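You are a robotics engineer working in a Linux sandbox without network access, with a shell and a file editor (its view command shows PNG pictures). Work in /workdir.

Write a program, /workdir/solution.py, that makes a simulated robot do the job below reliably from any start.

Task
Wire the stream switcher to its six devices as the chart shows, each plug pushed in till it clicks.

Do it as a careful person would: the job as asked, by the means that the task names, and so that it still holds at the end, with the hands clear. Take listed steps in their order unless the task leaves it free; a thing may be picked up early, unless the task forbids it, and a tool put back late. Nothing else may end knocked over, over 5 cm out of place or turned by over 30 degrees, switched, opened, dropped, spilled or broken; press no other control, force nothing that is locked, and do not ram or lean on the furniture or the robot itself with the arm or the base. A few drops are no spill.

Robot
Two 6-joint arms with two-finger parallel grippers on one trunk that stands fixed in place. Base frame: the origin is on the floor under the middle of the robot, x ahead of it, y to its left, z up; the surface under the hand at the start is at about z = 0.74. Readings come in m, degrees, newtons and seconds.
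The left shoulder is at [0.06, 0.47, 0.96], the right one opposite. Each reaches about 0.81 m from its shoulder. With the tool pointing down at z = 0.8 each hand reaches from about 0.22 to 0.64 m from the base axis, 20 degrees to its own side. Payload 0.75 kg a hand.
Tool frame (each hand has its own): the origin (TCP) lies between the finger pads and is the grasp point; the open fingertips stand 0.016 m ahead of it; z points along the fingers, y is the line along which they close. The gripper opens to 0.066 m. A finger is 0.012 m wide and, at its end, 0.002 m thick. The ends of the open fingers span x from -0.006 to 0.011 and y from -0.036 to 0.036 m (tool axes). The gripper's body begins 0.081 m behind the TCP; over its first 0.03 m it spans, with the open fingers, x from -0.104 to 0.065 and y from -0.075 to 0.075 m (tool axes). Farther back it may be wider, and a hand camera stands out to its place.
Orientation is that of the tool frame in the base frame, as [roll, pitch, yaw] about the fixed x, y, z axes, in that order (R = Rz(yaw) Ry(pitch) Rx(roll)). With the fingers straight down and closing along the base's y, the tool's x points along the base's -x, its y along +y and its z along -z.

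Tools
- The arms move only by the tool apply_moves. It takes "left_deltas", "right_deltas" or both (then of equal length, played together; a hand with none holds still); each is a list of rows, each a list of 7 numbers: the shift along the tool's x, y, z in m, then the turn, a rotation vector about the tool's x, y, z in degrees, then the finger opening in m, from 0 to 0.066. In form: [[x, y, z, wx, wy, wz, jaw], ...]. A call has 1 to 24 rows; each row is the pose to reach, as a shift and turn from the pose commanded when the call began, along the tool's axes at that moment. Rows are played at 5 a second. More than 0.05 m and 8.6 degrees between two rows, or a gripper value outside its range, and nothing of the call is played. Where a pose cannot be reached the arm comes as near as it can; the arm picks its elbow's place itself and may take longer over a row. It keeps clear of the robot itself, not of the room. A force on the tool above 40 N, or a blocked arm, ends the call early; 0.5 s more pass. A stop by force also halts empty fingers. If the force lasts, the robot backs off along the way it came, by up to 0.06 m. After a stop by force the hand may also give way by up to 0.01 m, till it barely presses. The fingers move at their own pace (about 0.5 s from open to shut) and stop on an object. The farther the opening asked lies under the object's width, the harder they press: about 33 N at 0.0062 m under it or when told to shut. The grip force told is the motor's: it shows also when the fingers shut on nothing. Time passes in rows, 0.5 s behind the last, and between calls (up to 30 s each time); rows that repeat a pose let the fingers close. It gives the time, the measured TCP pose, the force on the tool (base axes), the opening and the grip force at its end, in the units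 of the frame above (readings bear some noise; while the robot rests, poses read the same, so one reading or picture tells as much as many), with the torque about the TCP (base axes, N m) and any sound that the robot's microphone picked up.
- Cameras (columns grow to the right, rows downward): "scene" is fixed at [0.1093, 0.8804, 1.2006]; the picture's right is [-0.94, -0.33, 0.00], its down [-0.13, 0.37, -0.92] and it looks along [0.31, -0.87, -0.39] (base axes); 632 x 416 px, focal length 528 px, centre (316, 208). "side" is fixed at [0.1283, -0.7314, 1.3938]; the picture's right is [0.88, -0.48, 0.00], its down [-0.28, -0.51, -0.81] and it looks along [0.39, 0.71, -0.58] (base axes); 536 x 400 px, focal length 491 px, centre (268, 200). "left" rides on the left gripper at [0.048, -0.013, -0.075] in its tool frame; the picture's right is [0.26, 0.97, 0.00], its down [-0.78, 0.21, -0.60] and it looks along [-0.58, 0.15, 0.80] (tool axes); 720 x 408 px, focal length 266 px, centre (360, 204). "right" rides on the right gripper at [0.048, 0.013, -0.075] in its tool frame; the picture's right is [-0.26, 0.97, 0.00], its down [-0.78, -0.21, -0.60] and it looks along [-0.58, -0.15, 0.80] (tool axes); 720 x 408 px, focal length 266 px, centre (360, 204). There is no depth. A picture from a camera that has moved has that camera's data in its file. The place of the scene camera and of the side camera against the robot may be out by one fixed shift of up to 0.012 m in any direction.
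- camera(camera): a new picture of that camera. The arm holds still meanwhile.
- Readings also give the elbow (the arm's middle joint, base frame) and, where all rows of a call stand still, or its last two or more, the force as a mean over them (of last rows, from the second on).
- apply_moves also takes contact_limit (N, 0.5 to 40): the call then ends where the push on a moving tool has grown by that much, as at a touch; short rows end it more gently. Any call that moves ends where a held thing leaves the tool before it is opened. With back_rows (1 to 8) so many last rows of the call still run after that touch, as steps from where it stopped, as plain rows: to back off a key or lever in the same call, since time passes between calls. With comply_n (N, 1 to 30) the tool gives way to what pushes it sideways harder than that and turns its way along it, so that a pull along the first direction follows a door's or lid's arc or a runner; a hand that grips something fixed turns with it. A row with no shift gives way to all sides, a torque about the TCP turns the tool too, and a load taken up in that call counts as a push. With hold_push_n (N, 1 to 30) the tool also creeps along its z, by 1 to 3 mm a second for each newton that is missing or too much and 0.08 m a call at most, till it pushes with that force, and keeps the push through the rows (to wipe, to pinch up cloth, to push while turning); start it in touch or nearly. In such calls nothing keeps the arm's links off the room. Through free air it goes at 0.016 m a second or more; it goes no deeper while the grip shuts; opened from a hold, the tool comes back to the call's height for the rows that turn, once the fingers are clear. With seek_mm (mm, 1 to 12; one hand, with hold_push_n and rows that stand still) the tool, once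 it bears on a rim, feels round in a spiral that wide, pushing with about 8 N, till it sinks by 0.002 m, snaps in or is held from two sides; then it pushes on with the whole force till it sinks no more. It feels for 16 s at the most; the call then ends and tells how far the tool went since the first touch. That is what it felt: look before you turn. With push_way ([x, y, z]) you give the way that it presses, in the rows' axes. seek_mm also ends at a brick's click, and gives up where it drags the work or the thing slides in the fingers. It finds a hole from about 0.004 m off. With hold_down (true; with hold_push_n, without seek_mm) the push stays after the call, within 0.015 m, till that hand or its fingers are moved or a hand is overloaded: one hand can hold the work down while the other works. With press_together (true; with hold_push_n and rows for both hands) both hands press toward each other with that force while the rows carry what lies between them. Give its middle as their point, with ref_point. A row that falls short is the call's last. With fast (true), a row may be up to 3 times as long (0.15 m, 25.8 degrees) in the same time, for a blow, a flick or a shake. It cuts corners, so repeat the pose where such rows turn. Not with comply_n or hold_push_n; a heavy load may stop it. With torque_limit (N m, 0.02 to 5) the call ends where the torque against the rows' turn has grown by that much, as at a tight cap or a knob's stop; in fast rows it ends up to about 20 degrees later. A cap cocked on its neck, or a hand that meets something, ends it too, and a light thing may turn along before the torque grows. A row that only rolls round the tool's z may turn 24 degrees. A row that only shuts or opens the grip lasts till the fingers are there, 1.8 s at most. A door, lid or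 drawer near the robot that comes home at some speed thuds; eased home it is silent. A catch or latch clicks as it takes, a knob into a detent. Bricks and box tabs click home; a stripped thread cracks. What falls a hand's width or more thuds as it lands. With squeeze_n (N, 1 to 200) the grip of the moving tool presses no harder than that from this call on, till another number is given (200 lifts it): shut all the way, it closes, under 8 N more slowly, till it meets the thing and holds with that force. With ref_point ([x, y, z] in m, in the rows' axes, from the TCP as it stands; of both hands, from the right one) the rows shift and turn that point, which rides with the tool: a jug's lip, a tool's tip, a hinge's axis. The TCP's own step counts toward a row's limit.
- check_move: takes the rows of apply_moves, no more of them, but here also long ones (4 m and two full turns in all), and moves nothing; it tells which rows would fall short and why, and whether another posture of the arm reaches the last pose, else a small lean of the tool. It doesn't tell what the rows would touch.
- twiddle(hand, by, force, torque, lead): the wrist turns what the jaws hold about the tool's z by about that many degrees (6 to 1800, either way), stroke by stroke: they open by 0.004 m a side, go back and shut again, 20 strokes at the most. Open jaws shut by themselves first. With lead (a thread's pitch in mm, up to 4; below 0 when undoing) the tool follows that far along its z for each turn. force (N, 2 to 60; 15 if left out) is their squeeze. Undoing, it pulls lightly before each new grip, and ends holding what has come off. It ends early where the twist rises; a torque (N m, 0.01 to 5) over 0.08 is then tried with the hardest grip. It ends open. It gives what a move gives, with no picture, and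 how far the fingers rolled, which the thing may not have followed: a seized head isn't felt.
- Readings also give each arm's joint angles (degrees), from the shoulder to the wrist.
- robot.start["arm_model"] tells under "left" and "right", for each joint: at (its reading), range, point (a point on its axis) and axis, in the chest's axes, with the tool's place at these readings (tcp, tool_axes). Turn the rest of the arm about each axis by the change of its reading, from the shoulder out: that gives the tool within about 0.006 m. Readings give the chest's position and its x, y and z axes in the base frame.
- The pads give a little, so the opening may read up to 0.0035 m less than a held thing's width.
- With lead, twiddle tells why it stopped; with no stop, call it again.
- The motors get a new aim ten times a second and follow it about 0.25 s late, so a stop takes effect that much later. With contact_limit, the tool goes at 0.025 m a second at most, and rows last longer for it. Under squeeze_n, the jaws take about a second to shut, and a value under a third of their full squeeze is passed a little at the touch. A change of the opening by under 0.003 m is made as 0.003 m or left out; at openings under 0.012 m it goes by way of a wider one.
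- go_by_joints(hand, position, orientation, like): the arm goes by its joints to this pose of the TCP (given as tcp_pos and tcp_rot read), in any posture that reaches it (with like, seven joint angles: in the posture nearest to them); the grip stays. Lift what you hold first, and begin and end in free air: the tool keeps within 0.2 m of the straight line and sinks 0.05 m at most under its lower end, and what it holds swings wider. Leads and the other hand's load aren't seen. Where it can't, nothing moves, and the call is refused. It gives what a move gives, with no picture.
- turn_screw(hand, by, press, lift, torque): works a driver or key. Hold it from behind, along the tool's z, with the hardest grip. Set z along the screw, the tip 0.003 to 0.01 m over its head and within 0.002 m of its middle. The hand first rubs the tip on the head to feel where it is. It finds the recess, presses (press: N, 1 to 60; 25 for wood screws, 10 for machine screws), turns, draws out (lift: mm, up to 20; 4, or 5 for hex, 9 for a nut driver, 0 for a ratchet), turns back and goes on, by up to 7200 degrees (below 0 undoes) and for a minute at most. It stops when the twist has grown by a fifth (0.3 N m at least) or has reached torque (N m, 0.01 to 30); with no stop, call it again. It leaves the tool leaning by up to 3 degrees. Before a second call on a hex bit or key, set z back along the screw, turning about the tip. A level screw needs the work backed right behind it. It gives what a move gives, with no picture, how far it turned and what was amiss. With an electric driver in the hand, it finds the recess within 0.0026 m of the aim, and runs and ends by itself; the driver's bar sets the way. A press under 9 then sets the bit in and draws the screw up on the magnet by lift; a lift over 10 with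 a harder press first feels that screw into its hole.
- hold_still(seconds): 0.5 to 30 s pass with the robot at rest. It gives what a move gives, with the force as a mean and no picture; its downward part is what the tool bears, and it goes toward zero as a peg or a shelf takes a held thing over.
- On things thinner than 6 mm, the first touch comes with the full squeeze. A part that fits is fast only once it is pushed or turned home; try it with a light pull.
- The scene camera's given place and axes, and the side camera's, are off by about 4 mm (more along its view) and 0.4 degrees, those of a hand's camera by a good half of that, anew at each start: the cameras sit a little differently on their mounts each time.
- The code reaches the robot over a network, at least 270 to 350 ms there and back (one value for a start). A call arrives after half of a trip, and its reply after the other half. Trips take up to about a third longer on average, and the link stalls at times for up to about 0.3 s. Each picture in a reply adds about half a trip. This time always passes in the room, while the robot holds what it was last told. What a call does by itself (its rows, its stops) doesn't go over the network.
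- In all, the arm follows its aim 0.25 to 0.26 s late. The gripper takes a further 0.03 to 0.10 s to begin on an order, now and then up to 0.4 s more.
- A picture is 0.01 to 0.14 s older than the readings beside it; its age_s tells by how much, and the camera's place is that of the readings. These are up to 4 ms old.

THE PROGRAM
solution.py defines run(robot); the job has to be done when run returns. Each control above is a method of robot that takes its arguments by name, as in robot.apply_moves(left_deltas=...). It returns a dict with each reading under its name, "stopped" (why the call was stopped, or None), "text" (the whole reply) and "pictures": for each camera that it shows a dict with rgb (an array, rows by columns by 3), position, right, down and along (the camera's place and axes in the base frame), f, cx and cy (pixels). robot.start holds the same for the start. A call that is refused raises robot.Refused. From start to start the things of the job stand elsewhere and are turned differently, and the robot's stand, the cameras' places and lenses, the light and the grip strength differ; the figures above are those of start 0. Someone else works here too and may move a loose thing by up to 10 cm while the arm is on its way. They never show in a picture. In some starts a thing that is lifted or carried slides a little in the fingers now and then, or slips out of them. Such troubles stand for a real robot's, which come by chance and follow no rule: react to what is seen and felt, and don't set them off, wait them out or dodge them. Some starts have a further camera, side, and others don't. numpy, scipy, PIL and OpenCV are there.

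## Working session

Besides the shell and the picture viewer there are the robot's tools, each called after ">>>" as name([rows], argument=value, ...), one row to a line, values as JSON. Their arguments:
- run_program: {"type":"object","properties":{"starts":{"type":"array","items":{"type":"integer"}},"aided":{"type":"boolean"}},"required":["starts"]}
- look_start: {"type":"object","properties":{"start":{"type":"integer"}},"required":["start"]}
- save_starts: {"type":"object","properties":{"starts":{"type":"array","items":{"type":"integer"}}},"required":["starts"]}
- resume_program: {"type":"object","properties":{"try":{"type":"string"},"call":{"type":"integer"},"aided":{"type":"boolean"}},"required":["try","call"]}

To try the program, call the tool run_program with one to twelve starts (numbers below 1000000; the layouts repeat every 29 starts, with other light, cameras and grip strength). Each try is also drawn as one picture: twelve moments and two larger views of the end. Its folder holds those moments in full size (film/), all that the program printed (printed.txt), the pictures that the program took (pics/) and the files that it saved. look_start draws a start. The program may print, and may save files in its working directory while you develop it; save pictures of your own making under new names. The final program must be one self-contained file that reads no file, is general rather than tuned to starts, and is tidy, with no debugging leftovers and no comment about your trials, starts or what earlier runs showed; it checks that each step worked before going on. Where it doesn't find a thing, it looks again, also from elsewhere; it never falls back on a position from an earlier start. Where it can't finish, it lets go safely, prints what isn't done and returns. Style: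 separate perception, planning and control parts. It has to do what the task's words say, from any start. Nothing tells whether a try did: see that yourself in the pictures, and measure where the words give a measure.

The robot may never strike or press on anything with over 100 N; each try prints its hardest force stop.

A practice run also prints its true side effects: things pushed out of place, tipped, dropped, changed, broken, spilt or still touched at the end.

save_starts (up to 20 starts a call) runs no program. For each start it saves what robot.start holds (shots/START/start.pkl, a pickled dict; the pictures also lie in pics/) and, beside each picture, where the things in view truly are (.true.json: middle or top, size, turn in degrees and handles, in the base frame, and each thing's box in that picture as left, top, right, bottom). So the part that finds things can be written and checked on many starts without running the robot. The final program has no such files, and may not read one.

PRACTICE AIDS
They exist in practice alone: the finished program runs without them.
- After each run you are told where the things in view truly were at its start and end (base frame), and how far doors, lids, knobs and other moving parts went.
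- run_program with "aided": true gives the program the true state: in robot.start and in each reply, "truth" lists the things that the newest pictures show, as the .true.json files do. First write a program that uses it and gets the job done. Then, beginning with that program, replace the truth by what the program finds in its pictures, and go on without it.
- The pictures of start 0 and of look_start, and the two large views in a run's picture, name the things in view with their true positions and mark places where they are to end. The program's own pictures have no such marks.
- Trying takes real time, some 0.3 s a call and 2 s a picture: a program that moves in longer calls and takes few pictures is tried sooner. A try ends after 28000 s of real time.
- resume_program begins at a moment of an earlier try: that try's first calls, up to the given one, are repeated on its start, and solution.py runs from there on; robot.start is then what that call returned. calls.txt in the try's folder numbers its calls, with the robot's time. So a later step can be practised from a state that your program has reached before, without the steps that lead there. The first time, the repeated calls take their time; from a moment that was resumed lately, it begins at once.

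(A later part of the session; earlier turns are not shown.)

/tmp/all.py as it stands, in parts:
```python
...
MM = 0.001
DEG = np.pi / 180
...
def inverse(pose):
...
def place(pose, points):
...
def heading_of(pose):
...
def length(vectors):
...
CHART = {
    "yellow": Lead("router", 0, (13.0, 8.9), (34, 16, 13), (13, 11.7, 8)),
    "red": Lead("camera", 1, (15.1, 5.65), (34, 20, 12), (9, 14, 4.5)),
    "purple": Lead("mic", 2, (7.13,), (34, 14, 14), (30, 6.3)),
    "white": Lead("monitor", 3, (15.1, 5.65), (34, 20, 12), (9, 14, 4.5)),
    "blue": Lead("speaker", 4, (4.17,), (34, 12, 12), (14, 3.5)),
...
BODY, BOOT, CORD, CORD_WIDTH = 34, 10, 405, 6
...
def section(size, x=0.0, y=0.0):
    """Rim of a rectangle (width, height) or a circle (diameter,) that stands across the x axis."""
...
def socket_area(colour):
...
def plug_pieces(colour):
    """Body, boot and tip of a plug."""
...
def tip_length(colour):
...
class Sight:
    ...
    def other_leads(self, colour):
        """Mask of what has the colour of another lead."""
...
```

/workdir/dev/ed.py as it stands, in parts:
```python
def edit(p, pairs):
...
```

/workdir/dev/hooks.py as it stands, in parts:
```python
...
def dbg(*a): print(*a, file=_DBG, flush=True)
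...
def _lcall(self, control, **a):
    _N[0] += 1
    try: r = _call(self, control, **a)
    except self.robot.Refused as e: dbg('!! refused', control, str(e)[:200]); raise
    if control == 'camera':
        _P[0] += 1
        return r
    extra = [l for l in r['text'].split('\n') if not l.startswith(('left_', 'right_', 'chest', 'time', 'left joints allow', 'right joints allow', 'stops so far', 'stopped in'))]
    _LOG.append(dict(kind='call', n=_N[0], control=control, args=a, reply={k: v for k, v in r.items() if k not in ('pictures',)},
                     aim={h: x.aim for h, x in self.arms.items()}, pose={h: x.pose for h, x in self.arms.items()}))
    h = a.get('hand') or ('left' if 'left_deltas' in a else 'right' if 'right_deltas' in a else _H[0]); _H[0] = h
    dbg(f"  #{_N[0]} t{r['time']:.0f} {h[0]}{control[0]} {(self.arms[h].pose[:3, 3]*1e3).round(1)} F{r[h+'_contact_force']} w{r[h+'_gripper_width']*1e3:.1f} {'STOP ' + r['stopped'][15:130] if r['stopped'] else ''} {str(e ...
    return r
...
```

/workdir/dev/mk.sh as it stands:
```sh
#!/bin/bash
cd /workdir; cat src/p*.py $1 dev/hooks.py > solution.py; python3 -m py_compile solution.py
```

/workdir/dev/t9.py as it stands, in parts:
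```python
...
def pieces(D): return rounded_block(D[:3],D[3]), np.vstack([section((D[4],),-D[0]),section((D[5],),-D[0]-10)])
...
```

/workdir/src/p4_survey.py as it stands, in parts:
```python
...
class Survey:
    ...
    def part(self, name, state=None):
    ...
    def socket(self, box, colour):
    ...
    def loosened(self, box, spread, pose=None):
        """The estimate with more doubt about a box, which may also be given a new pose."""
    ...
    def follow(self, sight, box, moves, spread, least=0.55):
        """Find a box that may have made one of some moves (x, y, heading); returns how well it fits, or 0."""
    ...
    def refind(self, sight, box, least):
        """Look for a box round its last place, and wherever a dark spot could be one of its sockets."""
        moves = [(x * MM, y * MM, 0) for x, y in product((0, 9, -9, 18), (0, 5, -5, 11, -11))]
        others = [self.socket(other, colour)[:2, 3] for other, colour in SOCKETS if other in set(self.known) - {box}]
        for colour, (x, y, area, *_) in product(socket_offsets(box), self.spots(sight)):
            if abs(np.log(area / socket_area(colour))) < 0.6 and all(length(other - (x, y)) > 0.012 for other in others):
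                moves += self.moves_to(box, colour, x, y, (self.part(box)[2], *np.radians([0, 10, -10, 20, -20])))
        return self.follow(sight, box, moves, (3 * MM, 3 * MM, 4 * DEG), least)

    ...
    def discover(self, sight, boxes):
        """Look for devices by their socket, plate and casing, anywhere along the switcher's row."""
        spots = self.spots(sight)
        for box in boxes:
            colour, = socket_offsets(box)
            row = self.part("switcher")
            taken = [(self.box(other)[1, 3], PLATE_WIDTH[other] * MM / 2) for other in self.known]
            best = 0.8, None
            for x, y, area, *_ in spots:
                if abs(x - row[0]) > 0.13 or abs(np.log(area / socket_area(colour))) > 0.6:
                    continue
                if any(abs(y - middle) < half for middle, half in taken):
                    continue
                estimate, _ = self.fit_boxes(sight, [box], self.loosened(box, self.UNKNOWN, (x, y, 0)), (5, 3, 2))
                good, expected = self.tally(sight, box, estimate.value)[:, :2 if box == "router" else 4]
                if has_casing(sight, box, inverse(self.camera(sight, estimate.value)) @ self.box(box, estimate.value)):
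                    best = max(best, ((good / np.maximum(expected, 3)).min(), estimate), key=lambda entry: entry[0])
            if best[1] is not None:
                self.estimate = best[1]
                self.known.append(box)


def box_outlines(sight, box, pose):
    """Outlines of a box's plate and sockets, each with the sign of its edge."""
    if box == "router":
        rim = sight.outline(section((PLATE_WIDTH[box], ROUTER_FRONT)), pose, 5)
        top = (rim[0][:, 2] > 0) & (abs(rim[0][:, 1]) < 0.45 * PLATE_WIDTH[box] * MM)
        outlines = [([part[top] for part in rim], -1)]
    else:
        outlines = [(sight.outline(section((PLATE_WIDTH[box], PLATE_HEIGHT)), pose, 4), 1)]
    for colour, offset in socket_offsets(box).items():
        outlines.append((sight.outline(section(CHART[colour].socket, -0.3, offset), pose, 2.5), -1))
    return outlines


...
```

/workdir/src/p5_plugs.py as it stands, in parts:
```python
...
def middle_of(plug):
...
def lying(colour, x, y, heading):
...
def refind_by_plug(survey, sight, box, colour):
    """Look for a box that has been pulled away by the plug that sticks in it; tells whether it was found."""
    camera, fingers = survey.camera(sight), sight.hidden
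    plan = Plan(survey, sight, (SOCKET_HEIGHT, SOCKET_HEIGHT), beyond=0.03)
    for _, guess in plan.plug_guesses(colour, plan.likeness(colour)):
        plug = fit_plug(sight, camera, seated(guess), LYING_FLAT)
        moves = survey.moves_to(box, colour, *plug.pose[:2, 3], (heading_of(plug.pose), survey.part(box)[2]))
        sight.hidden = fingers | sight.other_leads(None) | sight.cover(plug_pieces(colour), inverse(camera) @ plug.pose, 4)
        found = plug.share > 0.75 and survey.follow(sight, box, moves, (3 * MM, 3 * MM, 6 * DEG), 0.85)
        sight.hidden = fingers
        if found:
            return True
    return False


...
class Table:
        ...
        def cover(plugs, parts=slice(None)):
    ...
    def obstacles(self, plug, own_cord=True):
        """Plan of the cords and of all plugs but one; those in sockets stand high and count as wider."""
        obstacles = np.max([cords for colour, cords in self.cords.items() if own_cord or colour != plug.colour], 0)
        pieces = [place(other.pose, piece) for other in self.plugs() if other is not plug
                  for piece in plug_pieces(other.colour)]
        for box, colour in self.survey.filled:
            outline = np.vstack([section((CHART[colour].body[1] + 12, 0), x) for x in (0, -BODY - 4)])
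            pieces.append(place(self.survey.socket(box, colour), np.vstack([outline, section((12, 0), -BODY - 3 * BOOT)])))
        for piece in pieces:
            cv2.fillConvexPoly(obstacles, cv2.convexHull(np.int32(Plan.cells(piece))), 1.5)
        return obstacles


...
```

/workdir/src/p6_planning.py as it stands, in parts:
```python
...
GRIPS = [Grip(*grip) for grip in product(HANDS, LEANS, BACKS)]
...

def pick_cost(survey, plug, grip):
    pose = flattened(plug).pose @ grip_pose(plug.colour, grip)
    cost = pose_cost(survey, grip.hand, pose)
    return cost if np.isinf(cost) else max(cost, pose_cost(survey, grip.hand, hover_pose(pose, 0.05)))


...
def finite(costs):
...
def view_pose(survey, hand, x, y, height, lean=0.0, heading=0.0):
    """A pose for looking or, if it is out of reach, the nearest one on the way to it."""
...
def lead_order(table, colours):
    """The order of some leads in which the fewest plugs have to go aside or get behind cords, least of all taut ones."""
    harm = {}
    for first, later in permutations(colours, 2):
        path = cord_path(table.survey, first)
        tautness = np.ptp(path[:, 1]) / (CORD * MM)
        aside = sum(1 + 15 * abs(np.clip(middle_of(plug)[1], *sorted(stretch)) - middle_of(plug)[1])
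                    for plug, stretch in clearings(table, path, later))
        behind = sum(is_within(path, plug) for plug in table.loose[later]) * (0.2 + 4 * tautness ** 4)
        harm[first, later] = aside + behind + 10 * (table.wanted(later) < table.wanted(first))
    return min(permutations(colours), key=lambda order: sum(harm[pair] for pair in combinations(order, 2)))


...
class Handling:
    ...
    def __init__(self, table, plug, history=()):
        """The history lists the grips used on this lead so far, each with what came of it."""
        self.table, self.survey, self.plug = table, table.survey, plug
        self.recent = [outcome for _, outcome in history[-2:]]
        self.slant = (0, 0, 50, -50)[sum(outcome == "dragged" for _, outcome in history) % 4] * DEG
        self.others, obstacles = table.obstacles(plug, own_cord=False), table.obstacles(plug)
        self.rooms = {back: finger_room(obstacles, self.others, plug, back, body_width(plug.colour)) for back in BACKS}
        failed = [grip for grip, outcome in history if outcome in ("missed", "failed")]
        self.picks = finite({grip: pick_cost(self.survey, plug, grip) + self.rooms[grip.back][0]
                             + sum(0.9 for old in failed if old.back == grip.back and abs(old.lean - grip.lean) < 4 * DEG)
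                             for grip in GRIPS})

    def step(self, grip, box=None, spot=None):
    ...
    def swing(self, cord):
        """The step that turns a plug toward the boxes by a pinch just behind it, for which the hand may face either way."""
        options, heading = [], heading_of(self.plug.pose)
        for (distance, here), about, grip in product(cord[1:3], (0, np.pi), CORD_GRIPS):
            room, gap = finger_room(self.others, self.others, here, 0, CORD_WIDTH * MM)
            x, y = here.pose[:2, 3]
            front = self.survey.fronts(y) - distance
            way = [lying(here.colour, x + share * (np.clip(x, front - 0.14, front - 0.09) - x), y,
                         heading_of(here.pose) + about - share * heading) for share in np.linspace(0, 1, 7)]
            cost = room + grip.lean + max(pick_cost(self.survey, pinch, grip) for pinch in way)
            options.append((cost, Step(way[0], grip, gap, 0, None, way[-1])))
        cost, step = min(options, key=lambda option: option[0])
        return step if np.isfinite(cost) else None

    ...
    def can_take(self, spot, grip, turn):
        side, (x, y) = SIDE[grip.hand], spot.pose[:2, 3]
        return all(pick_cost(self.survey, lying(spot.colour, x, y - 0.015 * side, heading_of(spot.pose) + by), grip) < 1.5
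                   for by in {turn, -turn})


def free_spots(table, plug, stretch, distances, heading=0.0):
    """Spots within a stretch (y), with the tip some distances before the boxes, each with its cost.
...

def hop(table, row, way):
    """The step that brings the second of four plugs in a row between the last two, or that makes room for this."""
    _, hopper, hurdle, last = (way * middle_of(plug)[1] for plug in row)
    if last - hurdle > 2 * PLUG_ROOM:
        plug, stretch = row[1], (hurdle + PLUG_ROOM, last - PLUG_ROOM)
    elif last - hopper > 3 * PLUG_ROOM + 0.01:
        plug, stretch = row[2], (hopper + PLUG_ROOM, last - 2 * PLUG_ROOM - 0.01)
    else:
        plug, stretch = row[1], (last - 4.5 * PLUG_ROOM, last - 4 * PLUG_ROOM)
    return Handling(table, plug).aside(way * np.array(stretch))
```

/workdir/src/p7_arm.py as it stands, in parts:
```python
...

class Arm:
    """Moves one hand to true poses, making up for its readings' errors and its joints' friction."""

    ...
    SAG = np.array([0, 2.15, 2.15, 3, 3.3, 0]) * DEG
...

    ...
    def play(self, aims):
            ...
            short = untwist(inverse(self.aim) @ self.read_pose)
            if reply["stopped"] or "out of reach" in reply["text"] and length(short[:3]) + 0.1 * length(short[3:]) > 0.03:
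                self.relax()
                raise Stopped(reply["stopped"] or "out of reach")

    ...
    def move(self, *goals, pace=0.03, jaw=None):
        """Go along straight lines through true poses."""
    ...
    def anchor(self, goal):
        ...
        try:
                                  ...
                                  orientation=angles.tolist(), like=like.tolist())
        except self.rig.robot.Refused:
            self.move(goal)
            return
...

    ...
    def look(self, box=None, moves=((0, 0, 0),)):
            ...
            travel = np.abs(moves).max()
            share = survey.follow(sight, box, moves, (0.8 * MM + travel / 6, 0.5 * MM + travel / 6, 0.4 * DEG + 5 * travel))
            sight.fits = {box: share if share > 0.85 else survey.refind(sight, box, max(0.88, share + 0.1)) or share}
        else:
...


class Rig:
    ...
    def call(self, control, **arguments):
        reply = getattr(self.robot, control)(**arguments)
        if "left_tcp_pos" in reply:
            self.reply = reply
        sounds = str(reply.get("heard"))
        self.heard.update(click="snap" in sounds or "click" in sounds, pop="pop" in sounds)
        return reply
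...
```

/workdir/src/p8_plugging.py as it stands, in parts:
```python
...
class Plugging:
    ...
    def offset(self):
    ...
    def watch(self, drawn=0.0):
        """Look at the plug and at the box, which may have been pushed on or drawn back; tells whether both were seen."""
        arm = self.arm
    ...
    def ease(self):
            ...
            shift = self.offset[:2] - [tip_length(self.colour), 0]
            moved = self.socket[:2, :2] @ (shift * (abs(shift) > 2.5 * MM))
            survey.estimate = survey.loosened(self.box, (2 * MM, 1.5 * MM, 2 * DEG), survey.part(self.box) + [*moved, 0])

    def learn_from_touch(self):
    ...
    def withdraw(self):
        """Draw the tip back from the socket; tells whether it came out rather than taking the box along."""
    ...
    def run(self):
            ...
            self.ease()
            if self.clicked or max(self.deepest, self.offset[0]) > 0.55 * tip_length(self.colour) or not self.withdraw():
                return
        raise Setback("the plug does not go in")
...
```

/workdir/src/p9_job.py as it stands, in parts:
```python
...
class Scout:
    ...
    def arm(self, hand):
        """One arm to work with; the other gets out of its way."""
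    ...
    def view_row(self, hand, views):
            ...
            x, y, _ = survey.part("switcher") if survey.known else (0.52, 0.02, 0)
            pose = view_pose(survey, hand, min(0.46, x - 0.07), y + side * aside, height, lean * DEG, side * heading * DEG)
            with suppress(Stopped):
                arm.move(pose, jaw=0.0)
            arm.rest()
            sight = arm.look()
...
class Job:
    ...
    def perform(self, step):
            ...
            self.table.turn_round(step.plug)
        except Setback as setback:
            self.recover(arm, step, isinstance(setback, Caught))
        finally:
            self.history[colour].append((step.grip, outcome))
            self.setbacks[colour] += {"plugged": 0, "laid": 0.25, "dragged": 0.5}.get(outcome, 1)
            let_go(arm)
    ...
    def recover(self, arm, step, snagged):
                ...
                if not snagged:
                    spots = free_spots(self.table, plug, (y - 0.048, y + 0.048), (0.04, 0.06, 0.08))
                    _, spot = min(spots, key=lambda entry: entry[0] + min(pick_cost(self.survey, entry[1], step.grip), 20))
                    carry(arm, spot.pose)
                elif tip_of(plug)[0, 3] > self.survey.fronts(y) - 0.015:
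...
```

```bash
cd /workdir; cp -r src old/src_023; python3 - <<'E'
import sys; sys.path.insert(0,'dev')
from ed import *
edit('p4_survey.py',[("""            if abs(np.log(area / socket_area(colour))) < 0.6 and all(length(other - (x, y)) > 0.012 for other in others):
""","""            if is_socket_sized(area, colour) and all(length(other - (x, y)) > 0.012 for other in others):
"""),("abs(x - row[0]) > 0.13 or abs(np.log(area / socket_area(colour))) > 0.6:","abs(x - row[0]) > 0.13 or not is_socket_sized(area, colour):"),
("def box_outlines(sight, box, pose):","""def is_socket_sized(area, colour):
    return abs(np.log(area / socket_area(colour))) < 0.6


def box_outlines(sight, box, pose):""")])
edit('p5_plugs.py',[("""        sight.hidden = fingers | sight.other_leads(None) | sight.cover(plug_pieces(colour), inverse(camera) @ plug.pose, 4)
""","""        covered = sight.cover(plug_pieces(colour), inverse(camera) @ plug.pose, 4)
        sight.hidden = fingers | sight.other_leads(None) | covered
"""),("""            outline = np.vstack([section((CHART[colour].body[1] + 12, 0), x) for x in (0, -BODY - 4)])
            pieces.append(place(self.survey.socket(box, colour), np.vstack([outline, section((12, 0), -BODY - 3 * BOOT)])))
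""","""            body = [section((CHART[colour].body[1] + 12, 0), x) for x in (0, -BODY - 4)]
            outline = np.vstack([*body, section((12, 0), -BODY - 3 * BOOT)])
            pieces.append(place(self.survey.socket(box, colour), outline))
""")])
edit('p6_planning.py',[('''"""The order of some leads in which the fewest plugs have to go aside or get behind cords, least of all taut ones."""''','''"""The order of some leads in which the fewest plugs go aside or get behind cords, least of all taut ones."""'''),
("""        failed = [grip for grip, outcome in history if outcome in ("missed", "failed")]
        self.picks = finite({grip: pick_cost(self.survey, plug, grip) + self.rooms[grip.back][0]
                             + sum(0.9 for old in failed if old.back == grip.back and abs(old.lean - grip.lean) < 4 * DEG)
                             for grip in GRIPS})
""","""        failed = [grip for grip, outcome in history if outcome in ("missed", "failed")]
        self.picks = finite({grip: pick_cost(self.survey, plug, grip) + self.rooms[grip.back][0]
                             + sum(0.9 for old in failed if is_alike(old, grip)) for grip in GRIPS})
"""),
("def pick_cost(survey, plug, grip):","""def is_alike(first, second):
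    return first.back == second.back and abs(first.lean - second.lean) < 4 * DEG


def pick_cost(survey, plug, grip):"""),
('''"""The step that turns a plug toward the boxes by a pinch just behind it, for which the hand may face either way."""''','''"""The step that turns a plug toward the boxes by a pinch just behind it, with the hand facing either way."""'''),
("""        return all(pick_cost(self.survey, lying(spot.colour, x, y - 0.015 * side, heading_of(spot.pose) + by), grip) < 1.5
                   for by in {turn, -turn})
""","""        plugs = [lying(spot.colour, x, y - 0.015 * side, heading_of(spot.pose) + by) for by in {turn, -turn}]
        return all(pick_cost(self.survey, plug, grip) < 1.5 for plug in plugs)
""")])
edit('p7_arm.py',[("""            if reply["stopped"] or "out of reach" in reply["text"] and length(short[:3]) + 0.1 * length(short[3:]) > 0.03:
""","""            far_short = length(short[:3]) + 0.1 * length(short[3:]) > 0.03
            if reply["stopped"] or far_short and "out of reach" in reply["text"]:
"""),("""            share = survey.follow(sight, box, moves, (0.8 * MM + travel / 6, 0.5 * MM + travel / 6, 0.4 * DEG + 5 * travel))
""","""            spread = 0.8 * MM + travel / 6, 0.5 * MM + travel / 6, 0.4 * DEG + 5 * travel
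            share = survey.follow(sight, box, moves, spread)
"""),
('''class Arm:
''','''class Refusal(Stopped):
    """The robot would not begin a move."""


class Arm:
'''),
("        except self.rig.robot.Refused:\n","        except Refusal:\n"),
("""        reply = getattr(self.robot, control)(**arguments)
""","""        try:
            reply = getattr(self.robot, control)(**arguments)
        except self.robot.Refused as refusal:
            raise Refusal(str(refusal)) from refusal
""")])
edit('p8_plugging.py',[('''"""Look at the plug and at the box, which may have been pushed on or drawn back; tells whether both were seen."""''','''"""Look at the plug and at the box, which may have been pushed or drawn along; tells whether both were seen."""'''),
("""            moved = self.socket[:2, :2] @ (shift * (abs(shift) > 2.5 * MM))
            survey.estimate = survey.loosened(self.box, (2 * MM, 1.5 * MM, 2 * DEG), survey.part(self.box) + [*moved, 0])
""","""            moved = survey.part(self.box) + [*self.socket[:2, :2] @ (shift * (abs(shift) > 2.5 * MM)), 0]
            survey.estimate = survey.loosened(self.box, (2 * MM, 1.5 * MM, 2 * DEG), moved)
"""),
("""            if self.clicked or max(self.deepest, self.offset[0]) > 0.55 * tip_length(self.colour) or not self.withdraw():
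""","""            deep = max(self.deepest, self.offset[0]) > 0.55 * tip_length(self.colour)
            if self.clicked or deep or not self.withdraw():
""")])
edit('p9_job.py',[("""            pose = view_pose(survey, hand, min(0.46, x - 0.07), y + side * aside, height, lean * DEG, side * heading * DEG)
            with suppress(Stopped):
                arm.move(pose, jaw=0.0)
""","""            view = min(0.46, x - 0.07), y + side * aside, height, lean * DEG, side * heading * DEG
            with suppress(Stopped):
                arm.move(view_pose(survey, hand, *view), jaw=0.0)
"""),("""                    spots = free_spots(self.table, plug, (y - 0.048, y + 0.048), (0.04, 0.06, 0.08))
                    _, spot = min(spots, key=lambda entry: entry[0] + min(pick_cost(self.survey, entry[1], step.grip), 20))
""","""                    spot = spot_near(self.table, plug, step.grip)
"""),
("""                    pass
        finally:
            for hand, arm""","""                    pass
        except Setback as setback:
            print(f"The work cannot go on: {setback}.")
        finally:
            for hand, arm""")])
edit('p6_planning.py',[("def hop(table, row, way):",'''def spot_near(table, plug, grip):
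    """A free spot at which a plug that is held with a grip can be laid down near by."""
    y = middle_of(plug)[1]
    spots = free_spots(table, plug, (y - 0.048, y + 0.048), (0.04, 0.06, 0.08))
    return min(spots, key=lambda entry: entry[0] + min(pick_cost(table.survey, entry[1], grip), 20))[1]


def hop(table, row, way):''')])
edit('dev/hooks.py',[("    except self.robot.Refused as e: dbg('!! refused', control, str(e)[:200]); raise\n","    except Refusal as e: raise\n")])
E
awk 'length>120 {print FILENAME":"FNR": "$0}' src/p*.py; dev/mk.sh; cp -r src old/src_024; grep -h 'refused' runs/022*/dbg.txt | cut -c1-150 | sort | uniq -c | sort -rn | head
```

```text
(no output)
```

>>> run_program(starts=[99,139,141,95,102,101,61,63,68,75,79,57])

```text
start 99: the program ran to its end; ended at 1435 s after 970 calls; force stops 2, the hardest at 40 N; side effects: none; picture: runs/024_start99/film.png
truly, at the start (base frame, m): yellow lead middle [0.312, 0.308, 0.743]; yellow plug middle [0.443, 0.302, 0.746], turned -101.0 degrees; yellow plug middle [0.412, 0.243, 0.746], turned -110.0 degrees; red lead middle [0.3, -0.027, 0.744]; red plug middle [0.421, 0.029, 0.746], turned -78.0 degrees; red plug middle [0.414, -0.045, 0.746], turned -77.0 degrees; purple lead middle [0.3, 0.453, 0.743]; purple plug middle [0.445, 0.432, 0.747], turned -105.0 degrees; purple plug middle [0.397, 0.383, 0.747], turned -106.0 degrees; white lead middle [0.369, 0.168, 0.743]; white plug middle [0.493, 0.158, 0.746], turned -111.0 degrees; white plug middle [0.468, 0.093, 0.746], turned -111.0 degrees; blue lead middle [0.357, -0.284, 0.743]; blue plug middle [0.48, -0.313, 0.746], turned -119.0 degrees; blue plug middle [0.446, -0.374, 0.746], turned -119.0 degrees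; green lead middle [0.33, -0.112, 0.744]
truly, at the end (base frame, m): yellow lead middle [0.445, 0.293, 0.751]; yellow plug middle [0.548, 0.44, 0.764], turned -88.0 degrees; yellow plug middle [0.534, 0.145, 0.764], turned -91.0 degrees; red lead middle [0.427, 0.218, 0.752]; red plug middle [0.542, 0.329, 0.764], turned -89.0 degrees; red plug middle [0.532, 0.104, 0.764], turned -92.0 degrees; purple lead middle [0.425, 0.151, 0.75]; purple plug middle [0.558, 0.234, 0.764], turned -90.0 degrees; purple plug middle [0.543, 0.061, 0.764], turned -90.0 degrees; white lead middle [0.425, -0.073, 0.75]; white plug middle [0.532, 0.019, 0.764], turned -89.0 degrees; white plug middle [0.547, -0.164, 0.764], turned -92.0 degrees; blue lead middle [0.435, -0.154, 0.753]; blue plug middle [0.535, -0.023, 0.764], turned -90.0 degrees; blue plug middle [0.55, -0.275, 0.764], turned -91.0 degrees; green lead middle [0.444, -0.22, 0.75]

start 139: the program ran to its end; ended at 1450 s after 1024 calls; force stops 0; side effects: none; picture: runs/024_start139/film.png
truly, at the start (base frame, m): yellow lead middle [0.276, 0.179, 0.743]; yellow plug middle [0.359, 0.274, 0.746], turned -57.0 degrees; yellow plug middle [0.398, 0.216, 0.746], turned -57.0 degrees; red lead middle [0.268, -0.069, 0.744]; red plug middle [0.372, 0.001, 0.746], turned -72.0 degrees; red plug middle [0.391, -0.061, 0.746], turned -71.0 degrees; purple lead middle [0.301, 0.5, 0.743]; purple plug middle [0.428, 0.456, 0.747], turned -124.0 degrees; purple plug middle [0.389, 0.398, 0.747], turned -124.0 degrees; white lead middle [0.255, 0.102, 0.745]; white plug middle [0.372, 0.143, 0.747], turned -89.0 degrees; white plug middle [0.377, 0.072, 0.746], turned -86.0 degrees;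 blue lead middle [0.285, -0.339, 0.743]; blue plug middle [0.385, -0.26, 0.746], turned -68.0 degrees; blue plug middle [0.411, -0.325, 0.746], turned -68.0 degrees; green lead middle [0.294, -0.145, 0.744]
truly, at the end (base frame, m): yellow lead middle [0.393, 0.293, 0.749]; yellow plug middle [0.499, 0.435, 0.764], turned -89.0 degrees; yellow plug middle [0.484, 0.15, 0.764], turned -91.0 degrees; red lead middle [0.377, 0.214, 0.752]; red plug middle [0.492, 0.329, 0.764], turned -89.0 degrees; red plug middle [0.482, 0.108, 0.764], turned -91.0 degrees; purple lead middle [0.4, 0.106, 0.756]; purple plug middle [0.508, 0.23, 0.764], turned -90.0 degrees; purple plug middle [0.493, 0.065, 0.764], turned -90.0 degrees; white lead middle [0.377, -0.081, 0.751]; white plug middle [0.482, 0.023, 0.764], turned -90.0 degrees; white plug middle [0.497, -0.166, 0.764], turned -90.0 degrees; blue lead middle [0.391, -0.165, 0.751]; blue plug middle [0.485, -0.019, 0.764], turned -89.0 degrees; blue plug middle [0.499, -0.275, 0.764], turned -91.0 degrees; green lead middle [0.399, -0.211, 0.752]

start 141: the program ran to its end; ended at 1398 s after 951 calls; force stops 2, the hardest at 40 N; side effects: none; picture: runs/024_start141/film.png
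truly, at the start (base frame, m): yellow lead middle [0.317, 0.286, 0.744]; yellow plug middle [0.415, 0.365, 0.746], turned -65.0 degrees; yellow plug middle [0.444, 0.302, 0.747], turned -70.0 degrees; red lead middle [0.3, 0.095, 0.743]; red plug middle [0.419, 0.132, 0.746], turned -89.0 degrees; red plug middle [0.42, 0.062, 0.746], turned -89.0 degrees; purple lead middle [0.322, 0.503, 0.743]; purple plug middle [0.455, 0.516, 0.747], turned -99.0 degrees; purple plug middle [0.444, 0.447, 0.747], turned -99.0 degrees; white lead middle [0.334, 0.223, 0.744]; white plug middle [0.451, 0.252, 0.746], turned -90.0 degrees; white plug middle [0.455, 0.183, 0.746], turned -93.0 degrees; blue lead middle [0.31, -0.155, 0.743]; blue plug middle [0.437, -0.145, 0.746], turned -101.0 degrees; blue plug middle [0.423, -0.213, 0.746], turned -101.0 degrees; green lead middle [0.307, -0.049, 0.743]
truly, at the end (base frame, m): yellow lead middle [0.442, 0.394, 0.751]; yellow plug middle [0.549, 0.535, 0.763], turned -90.0 degrees; yellow plug middle [0.534, 0.252, 0.764], turned -91.0 degrees; red lead middle [0.426, 0.318, 0.752]; red plug middle [0.542, 0.429, 0.763], turned -89.0 degrees; red plug middle [0.531, 0.21, 0.763], turned -93.0 degrees; purple lead middle [0.424, 0.258, 0.75]; purple plug middle [0.558, 0.33, 0.764], turned -90.0 degrees; purple plug middle [0.543, 0.167, 0.764], turned -90.0 degrees; white lead middle [0.427, 0.037, 0.751]; white plug middle [0.532, 0.124, 0.763], turned -86.0 degrees; white plug middle [0.543, -0.073, 0.764], turned -88.0 degrees; blue lead middle [0.438, -0.061, 0.752]; blue plug middle [0.535, 0.083, 0.764], turned -89.0 degrees; blue plug middle [0.549, -0.176, 0.764], turned -90.0 degrees; green lead middle [0.439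, -0.085, 0.754]

start 95: the program ran to its end; ended at 1257 s after 841 calls; force stops 0; side effects: none; picture: runs/024_start95/film.png
truly, at the start (base frame, m): yellow lead middle [0.354, 0.261, 0.744]; yellow plug middle [0.475, 0.296, 0.746], turned -89.0 degrees; yellow plug middle [0.476, 0.227, 0.747], turned -90.0 degrees; red lead middle [0.364, 0.023, 0.743]; red plug middle [0.487, 0.008, 0.746], turned -113.0 degrees; red plug middle [0.46, -0.056, 0.746], turned -113.0 degrees; purple lead middle [0.312, 0.445, 0.743]; purple plug middle [0.446, 0.434, 0.747], turned -110.0 degrees; purple plug middle [0.423, 0.368, 0.747], turned -110.0 degrees; white lead middle [0.357, 0.192, 0.744]; white plug middle [0.478, 0.167, 0.746], turned -118.0 degrees; white plug middle [0.446, 0.105, 0.746], turned -118.0 degrees; blue lead middle [0.351, -0.242, 0.743]; blue plug middle [0.482, -0.253, 0.746], turned -122.0 degrees; blue plug middle [0.445, -0.313, 0.746], turned -122.0 degrees; green lead middle [0.258, -0.162, 0.742]
truly, at the end (base frame, m): yellow lead middle [0.445, 0.293, 0.75]; yellow plug middle [0.549, 0.437, 0.764], turned -89.0 degrees; yellow plug middle [0.534, 0.146, 0.764], turned -91.0 degrees; red lead middle [0.428, 0.216, 0.752]; red plug middle [0.542, 0.329, 0.764], turned -89.0 degrees; red plug middle [0.532, 0.104, 0.764], turned -91.0 degrees; purple lead middle [0.424, 0.151, 0.751]; purple plug middle [0.558, 0.23, 0.764], turned -90.0 degrees; purple plug middle [0.543, 0.061, 0.764], turned -90.0 degrees; white lead middle [0.424, -0.076, 0.75]; white plug middle [0.532, 0.018, 0.764], turned -88.0 degrees; white plug middle [0.547, -0.164, 0.764], turned -93.0 degrees; blue lead middle [0.436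, -0.16, 0.752]; blue plug middle [0.535, -0.023, 0.764], turned -89.0 degrees; blue plug middle [0.55, -0.275, 0.764], turned -91.0 degrees; green lead middle [0.443, -0.215, 0.752]

start 102: the program ran to its end; ended at 1294 s after 906 calls; force stops 0; side effects: none; picture: runs/024_start102/film.png
truly, at the start (base frame, m): yellow lead middle [0.332, 0.247, 0.743]; yellow plug middle [0.454, 0.278, 0.746], turned -92.0 degrees; yellow plug middle [0.452, 0.208, 0.746], turned -92.0 degrees; red lead middle [0.318, -0.056, 0.744]; red plug middle [0.42, 0.026, 0.746], turned -61.0 degrees; red plug middle [0.438, -0.051, 0.747], turned -67.0 degrees; purple lead middle [0.359, 0.398, 0.743]; purple plug middle [0.494, 0.402, 0.747], turned -103.0 degrees; purple plug middle [0.477, 0.334, 0.747], turned -103.0 degrees; white lead middle [0.328, 0.1, 0.743]; white plug middle [0.442, 0.151, 0.746], turned -82.0 degrees; white plug middle [0.452, 0.082, 0.746], turned -82.0 degrees; blue lead middle [0.309, -0.258, 0.743]; blue plug middle [0.43, -0.286, 0.746], turned -117.0 degrees; blue plug middle [0.404, -0.344, 0.746], turned -119.0 degrees; green lead middle [0.331, -0.127, 0.744]
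truly, at the end (base frame, m): yellow lead middle [0.441, 0.298, 0.75]; yellow plug middle [0.549, 0.434, 0.764], turned -89.0 degrees; yellow plug middle [0.534, 0.158, 0.764], turned -91.0 degrees; red lead middle [0.426, 0.221, 0.752]; red plug middle [0.542, 0.329, 0.763], turned -89.0 degrees; red plug middle [0.532, 0.116, 0.764], turned -90.0 degrees; purple lead middle [0.423, 0.157, 0.751]; purple plug middle [0.557, 0.231, 0.764], turned -90.0 degrees; purple plug middle [0.543, 0.073, 0.764], turned -90.0 degrees; white lead middle [0.426, -0.068, 0.749]; white plug middle [0.532, 0.031, 0.764], turned -89.0 degrees; white plug middle [0.547, -0.165, 0.763], turned -90.0 degrees; blue lead middle [0.436, -0.144, 0.752]; blue plug middle [0.535, -0.011, 0.764], turned -89.0 degrees; blue plug middle [0.549, -0.274, 0.764], turned -91.0 degrees; green lead middle [0.456, -0.213, 0.764]

start 101: the program ran to its end; ended at 1545 s after 1005 calls; force stops 2, the hardest at 40 N; side effects: none; picture: runs/024_start101/film.png
truly, at the start (base frame, m): yellow lead middle [0.385, 0.126, 0.743]; yellow plug middle [0.503, 0.172, 0.746], turned -85.0 degrees; yellow plug middle [0.509, 0.103, 0.746], turned -85.0 degrees; red lead middle [0.313, -0.054, 0.744]; red plug middle [0.428, -0.083, 0.746], turned -119.0 degrees; red plug middle [0.405, -0.143, 0.746], turned -121.0 degrees; purple lead middle [0.36, 0.342, 0.743]; purple plug middle [0.494, 0.351, 0.747], turned -101.0 degrees; purple plug middle [0.48, 0.283, 0.747], turned -101.0 degrees; white lead middle [0.33, 0.027, 0.744]; white plug middle [0.458, 0.052, 0.746], turned -92.0 degrees; white plug middle [0.44, -0.018, 0.746], turned -93.0 degrees; blue lead middle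 [0.266, -0.384, 0.742]; blue plug middle [0.393, -0.376, 0.746], turned -102.0 degrees; blue plug middle [0.378, -0.444, 0.746], turned -102.0 degrees; green lead middle [0.306, -0.282, 0.743]
truly, at the end (base frame, m): yellow lead middle [0.446, 0.187, 0.753]; yellow plug middle [0.549, 0.335, 0.764], turned -90.0 degrees; yellow plug middle [0.534, 0.037, 0.764], turned -91.0 degrees; red lead middle [0.429, 0.118, 0.75]; red plug middle [0.542, 0.23, 0.764], turned -89.0 degrees; red plug middle [0.532, -0.005, 0.764], turned -91.0 degrees; purple lead middle [0.425, 0.049, 0.752]; purple plug middle [0.557, 0.134, 0.764], turned -92.0 degrees; purple plug middle [0.543, -0.047, 0.764], turned -90.0 degrees; white lead middle [0.424, -0.18, 0.752]; white plug middle [0.532, -0.09, 0.764], turned -89.0 degrees; white plug middle [0.547, -0.264, 0.763], turned -91.0 degrees; blue lead middle [0.435, -0.263, 0.756]; blue plug middle [0.535, -0.131, 0.764], turned -90.0 degrees; blue plug middle [0.549, -0.375, 0.764], turned -91.0 degrees; green lead middle [0.439, -0.32, 0.751]

start 61: the program ran to its end; ended at 1242 s after 840 calls; force stops 0; side effects: none; picture: runs/024_start61/film.png
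truly, at the start (base frame, m): yellow lead middle [0.301, 0.224, 0.743]; yellow plug middle [0.413, 0.283, 0.746], turned -78.0 degrees; yellow plug middle [0.427, 0.215, 0.746], turned -78.0 degrees; red lead middle [0.319, -0.032, 0.743]; red plug middle [0.435, 0.012, 0.746], turned -85.0 degrees; red plug middle [0.443, -0.058, 0.746], turned -86.0 degrees; purple lead middle [0.289, 0.384, 0.743]; purple plug middle [0.412, 0.439, 0.747], turned -81.0 degrees; purple plug middle [0.423, 0.37, 0.747], turned -81.0 degrees; white lead middle [0.376, 0.078, 0.743]; white plug middle [0.465, 0.164, 0.746], turned -62.0 degrees; white plug middle [0.498, 0.102, 0.746], turned -62.0 degrees; blue lead middle [0.371, -0.234, 0.743]; blue plug middle [0.495, -0.257, 0.746], turned -114.0 degrees; blue plug middle [0.466, -0.321, 0.746], turned -118.0 degrees; green lead middle [0.295, -0.139, 0.744]
truly, at the end (base frame, m): yellow lead middle [0.445, 0.293, 0.75]; yellow plug middle [0.549, 0.437, 0.764], turned -89.0 degrees; yellow plug middle [0.534, 0.146, 0.764], turned -91.0 degrees; red lead middle [0.428, 0.21, 0.752]; red plug middle [0.541, 0.328, 0.764], turned -86.0 degrees; red plug middle [0.532, 0.103, 0.763], turned -91.0 degrees; purple lead middle [0.425, 0.152, 0.751]; purple plug middle [0.558, 0.234, 0.764], turned -90.0 degrees; purple plug middle [0.543, 0.061, 0.764], turned -90.0 degrees; white lead middle [0.426, -0.063, 0.75]; white plug middle [0.532, 0.019, 0.764], turned -90.0 degrees; white plug middle [0.547, -0.164, 0.764], turned -91.0 degrees; blue lead middle [0.441, -0.169, 0.753]; blue plug middle [0.535, -0.023, 0.764], turned -90.0 degrees; blue plug middle [0.549, -0.275, 0.764], turned -90.0 degrees; green lead middle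 [0.445, -0.211, 0.753]

start 63: the program ran to its end; ended at 1350 s after 865 calls; force stops 4, the hardest at 40 N; side effects: none; picture: runs/024_start63/film.png
truly, at the start (base frame, m): yellow lead middle [0.375, 0.183, 0.743]; yellow plug middle [0.5, 0.205, 0.746], turned -96.0 degrees; yellow plug middle [0.492, 0.136, 0.746], turned -96.0 degrees; red lead middle [0.354, -0.144, 0.743]; red plug middle [0.478, -0.127, 0.746], turned -98.0 degrees; red plug middle [0.468, -0.196, 0.746], turned -98.0 degrees; purple lead middle [0.351, 0.298, 0.743]; purple plug middle [0.477, 0.345, 0.747], turned -84.0 degrees; purple plug middle [0.483, 0.275, 0.747], turned -84.0 degrees; white lead middle [0.333, 0.062, 0.743]; white plug middle [0.457, 0.076, 0.746], turned -100.0 degrees; white plug middle [0.445, 0.007, 0.746], turned -100.0 degrees; blue lead middle [0.3, -0.428, 0.744]; blue plug middle [0.409, -0.362, 0.746], turned -75.0 degrees; blue plug middle [0.426, -0.431, 0.746], turned -75.0 degrees; green lead middle [0.383, -0.352, 0.743]
truly, at the end (base frame, m): yellow lead middle [0.445, 0.19, 0.75]; yellow plug middle [0.549, 0.335, 0.764], turned -89.0 degrees; yellow plug middle [0.534, 0.042, 0.764], turned -91.0 degrees; red lead middle [0.432, 0.107, 0.751]; red plug middle [0.542, 0.23, 0.763], turned -91.0 degrees; red plug middle [0.532, 0.0, 0.764], turned -90.0 degrees; purple lead middle [0.425, 0.053, 0.751]; purple plug middle [0.556, 0.136, 0.764], turned -92.0 degrees; purple plug middle [0.543, -0.042, 0.764], turned -90.0 degrees; white lead middle [0.425, -0.175, 0.75]; white plug middle [0.532, -0.085, 0.764], turned -89.0 degrees; white plug middle [0.547, -0.264, 0.763], turned -92.0 degrees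; blue lead middle [0.434, -0.254, 0.752]; blue plug middle [0.535, -0.127, 0.764], turned -89.0 degrees; blue plug middle [0.549, -0.374, 0.764], turned -91.0 degrees; green lead middle [0.442, -0.317, 0.752]

start 68: the program ran to its end; ended at 1508 s after 959 calls; force stops 4, the hardest at 47 N; side effects: none; picture: runs/024_start68/film.png
truly, at the start (base frame, m): yellow lead middle [0.342, 0.3, 0.743]; yellow plug middle [0.468, 0.306, 0.746], turned -104.0 degrees; yellow plug middle [0.452, 0.237, 0.746], turned -103.0 degrees; red lead middle [0.341, -0.046, 0.743]; red plug middle [0.448, 0.019, 0.746], turned -75.0 degrees; red plug middle [0.466, -0.049, 0.746], turned -75.0 degrees; purple lead middle [0.302, 0.313, 0.744]; purple plug middle [0.377, 0.426, 0.747], turned -49.0 degrees; purple plug middle [0.422, 0.37, 0.747], turned -52.0 degrees; white lead middle [0.353, 0.113, 0.743]; white plug middle [0.471, 0.152, 0.746], turned -88.0 degrees; white plug middle [0.474, 0.082, 0.746], turned -88.0 degrees; blue lead middle [0.336, -0.38, 0.743]; blue plug middle [0.43, -0.294, 0.746], turned -63.0 degrees; blue plug middle [0.461, -0.356, 0.746], turned -63.0 degrees; green lead middle [0.363, -0.215, 0.743]
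truly, at the end (base frame, m): yellow lead middle [0.44, 0.299, 0.751]; yellow plug middle [0.549, 0.437, 0.764], turned -88.0 degrees; yellow plug middle [0.534, 0.16, 0.764], turned -91.0 degrees; red lead middle [0.425, 0.224, 0.753]; red plug middle [0.542, 0.329, 0.764], turned -89.0 degrees; red plug middle [0.532, 0.118, 0.764], turned -92.0 degrees; purple lead middle [0.423, 0.156, 0.75]; purple plug middle [0.558, 0.23, 0.764], turned -90.0 degrees; purple plug middle [0.543, 0.075, 0.764], turned -90.0 degrees; white lead middle [0.426, -0.067, 0.75]; white plug middle [0.532, 0.032, 0.764], turned -87.0 degrees; white plug middle [0.547, -0.164, 0.764], turned -92.0 degrees; blue lead middle [0.437, -0.146, 0.752]; blue plug middle [0.535, -0.009, 0.764], turned -89.0 degrees; blue plug middle [0.55, -0.274, 0.764], turned -91.0 degrees; green lead middle [0.448, -0.21, 0.751]

start 75: the program ran to its end; ended at 1179 s after 782 calls; force stops 0; side effects: none; picture: runs/024_start75/film.png
truly, at the start (base frame, m): yellow lead middle [0.378, 0.236, 0.743]; yellow plug middle [0.489, 0.296, 0.746], turned -78.0 degrees; yellow plug middle [0.504, 0.227, 0.746], turned -78.0 degrees; red lead middle [0.304, -0.03, 0.743]; red plug middle [0.416, 0.025, 0.746], turned -80.0 degrees; red plug middle [0.428, -0.044, 0.746], turned -80.0 degrees; purple lead middle [0.306, 0.425, 0.743]; purple plug middle [0.44, 0.438, 0.747], turned -99.0 degrees; purple plug middle [0.428, 0.369, 0.747], turned -99.0 degrees; white lead middle [0.36, 0.123, 0.743]; white plug middle [0.474, 0.173, 0.746], turned -83.0 degrees; white plug middle [0.483, 0.104, 0.746], turned -83.0 degrees; blue lead middle [0.306, -0.283, 0.743]; blue plug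 middle [0.426, -0.243, 0.746], turned -87.0 degrees; blue plug middle [0.43, -0.313, 0.746], turned -87.0 degrees; green lead middle [0.303, -0.107, 0.745]
truly, at the end (base frame, m): yellow lead middle [0.443, 0.293, 0.75]; yellow plug middle [0.549, 0.435, 0.764], turned -90.0 degrees; yellow plug middle [0.534, 0.15, 0.764], turned -91.0 degrees; red lead middle [0.426, 0.218, 0.752]; red plug middle [0.542, 0.329, 0.764], turned -88.0 degrees; red plug middle [0.532, 0.109, 0.763], turned -95.0 degrees; purple lead middle [0.424, 0.153, 0.751]; purple plug middle [0.558, 0.23, 0.764], turned -90.0 degrees; purple plug middle [0.543, 0.065, 0.764], turned -90.0 degrees; white lead middle [0.425, -0.076, 0.751]; white plug middle [0.532, 0.022, 0.764], turned -88.0 degrees; white plug middle [0.547, -0.165, 0.764], turned -90.0 degrees; blue lead middle [0.436, -0.152, 0.752]; blue plug middle [0.535, -0.019, 0.764], turned -89.0 degrees; blue plug middle [0.55, -0.275, 0.764], turned -91.0 degrees; green lead middle [0.455, -0.227, 0.754]

start 79: the program ran to its end; ended at 1068 s after 737 calls; force stops 0; side effects: none; picture: runs/024_start79/film.png
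truly, at the start (base frame, m): yellow lead middle [0.33, 0.177, 0.743]; yellow plug middle [0.448, 0.221, 0.746], turned -85.0 degrees; yellow plug middle [0.454, 0.151, 0.746], turned -85.0 degrees; red lead middle [0.316, -0.104, 0.743]; red plug middle [0.427, -0.047, 0.746], turned -79.0 degrees; red plug middle [0.44, -0.116, 0.746], turned -79.0 degrees; purple lead middle [0.279, 0.285, 0.743]; purple plug middle [0.383, 0.37, 0.747], turned -66.0 degrees; purple plug middle [0.411, 0.306, 0.747], turned -66.0 degrees; white lead middle [0.28, 0.042, 0.743]; white plug middle [0.376, 0.121, 0.746], turned -67.0 degrees; white plug middle [0.404, 0.057, 0.746], turned -67.0 degrees; blue lead middle [0.329, -0.459, 0.743]; blue plug middle [0.416, -0.366, 0.746], turned -59.0 degrees; blue plug middle [0.452, -0.426, 0.746], turned -59.0 degrees; green lead middle [0.321, -0.298, 0.743]
truly, at the end (base frame, m): yellow lead middle [0.397, 0.246, 0.75]; yellow plug middle [0.499, 0.393, 0.763], turned -89.0 degrees; yellow plug middle [0.484, 0.096, 0.764], turned -91.0 degrees; red lead middle [0.38, 0.16, 0.751]; red plug middle [0.491, 0.279, 0.764], turned -89.0 degrees; red plug middle [0.482, 0.054, 0.763], turned -92.0 degrees; purple lead middle [0.373, 0.101, 0.751]; purple plug middle [0.506, 0.18, 0.764], turned -92.0 degrees; purple plug middle [0.493, 0.011, 0.764], turned -90.0 degrees; white lead middle [0.375, -0.123, 0.75]; white plug middle [0.482, -0.031, 0.764], turned -89.0 degrees; white plug middle [0.497, -0.214, 0.763], turned -93.0 degrees; blue lead middle [0.385, -0.202, 0.752]; blue plug middle [0.485, -0.073, 0.764], turned -90.0 degrees; blue plug middle [0.5, -0.325, 0.764], turned -91.0 degrees; green lead middle [0.393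, -0.265, 0.752]

start 57: the program ran to its end; ended at 1175 s after 797 calls; force stops 0; side effects: none; picture: runs/024_start57/film.png
truly, at the start (base frame, m): yellow lead middle [0.333, 0.277, 0.743]; yellow plug middle [0.467, 0.258, 0.746], turned -113.0 degrees; yellow plug middle [0.421, 0.197, 0.746], turned -111.0 degrees; red lead middle [0.372, -0.011, 0.743]; red plug middle [0.496, -0.028, 0.746], turned -114.0 degrees; red plug middle [0.467, -0.092, 0.746], turned -114.0 degrees; purple lead middle [0.329, 0.311, 0.746]; purple plug middle [0.404, 0.412, 0.747], turned -57.0 degrees; purple plug middle [0.463, 0.363, 0.747], turned -59.0 degrees; white lead middle [0.37, 0.153, 0.743]; white plug middle [0.493, 0.135, 0.746], turned -114.0 degrees; white plug middle [0.464, 0.072, 0.746], turned -114.0 degrees; blue lead middle [0.36, -0.376, 0.743]; blue plug middle [0.476, -0.326, 0.746], turned -83.0 degrees; blue plug middle [0.485, -0.396, 0.746], turned -83.0 degrees; green lead middle [0.324, -0.154, 0.743]
truly, at the end (base frame, m): yellow lead middle [0.444, 0.291, 0.75]; yellow plug middle [0.549, 0.434, 0.763], turned -89.0 degrees; yellow plug middle [0.534, 0.146, 0.764], turned -91.0 degrees; red lead middle [0.427, 0.215, 0.752]; red plug middle [0.542, 0.329, 0.763], turned -89.0 degrees; red plug middle [0.532, 0.104, 0.764], turned -91.0 degrees; purple lead middle [0.424, 0.151, 0.751]; purple plug middle [0.557, 0.23, 0.764], turned -90.0 degrees; purple plug middle [0.543, 0.062, 0.764], turned -90.0 degrees; white lead middle [0.425, -0.069, 0.75]; white plug middle [0.532, 0.02, 0.764], turned -89.0 degrees; white plug middle [0.547, -0.162, 0.764], turned -91.0 degrees; blue lead middle [0.435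, -0.152, 0.753]; blue plug middle [0.535, -0.022, 0.764], turned -90.0 degrees; blue plug middle [0.55, -0.276, 0.764], turned -91.0 degrees; green lead middle [0.446, -0.221, 0.75]
```

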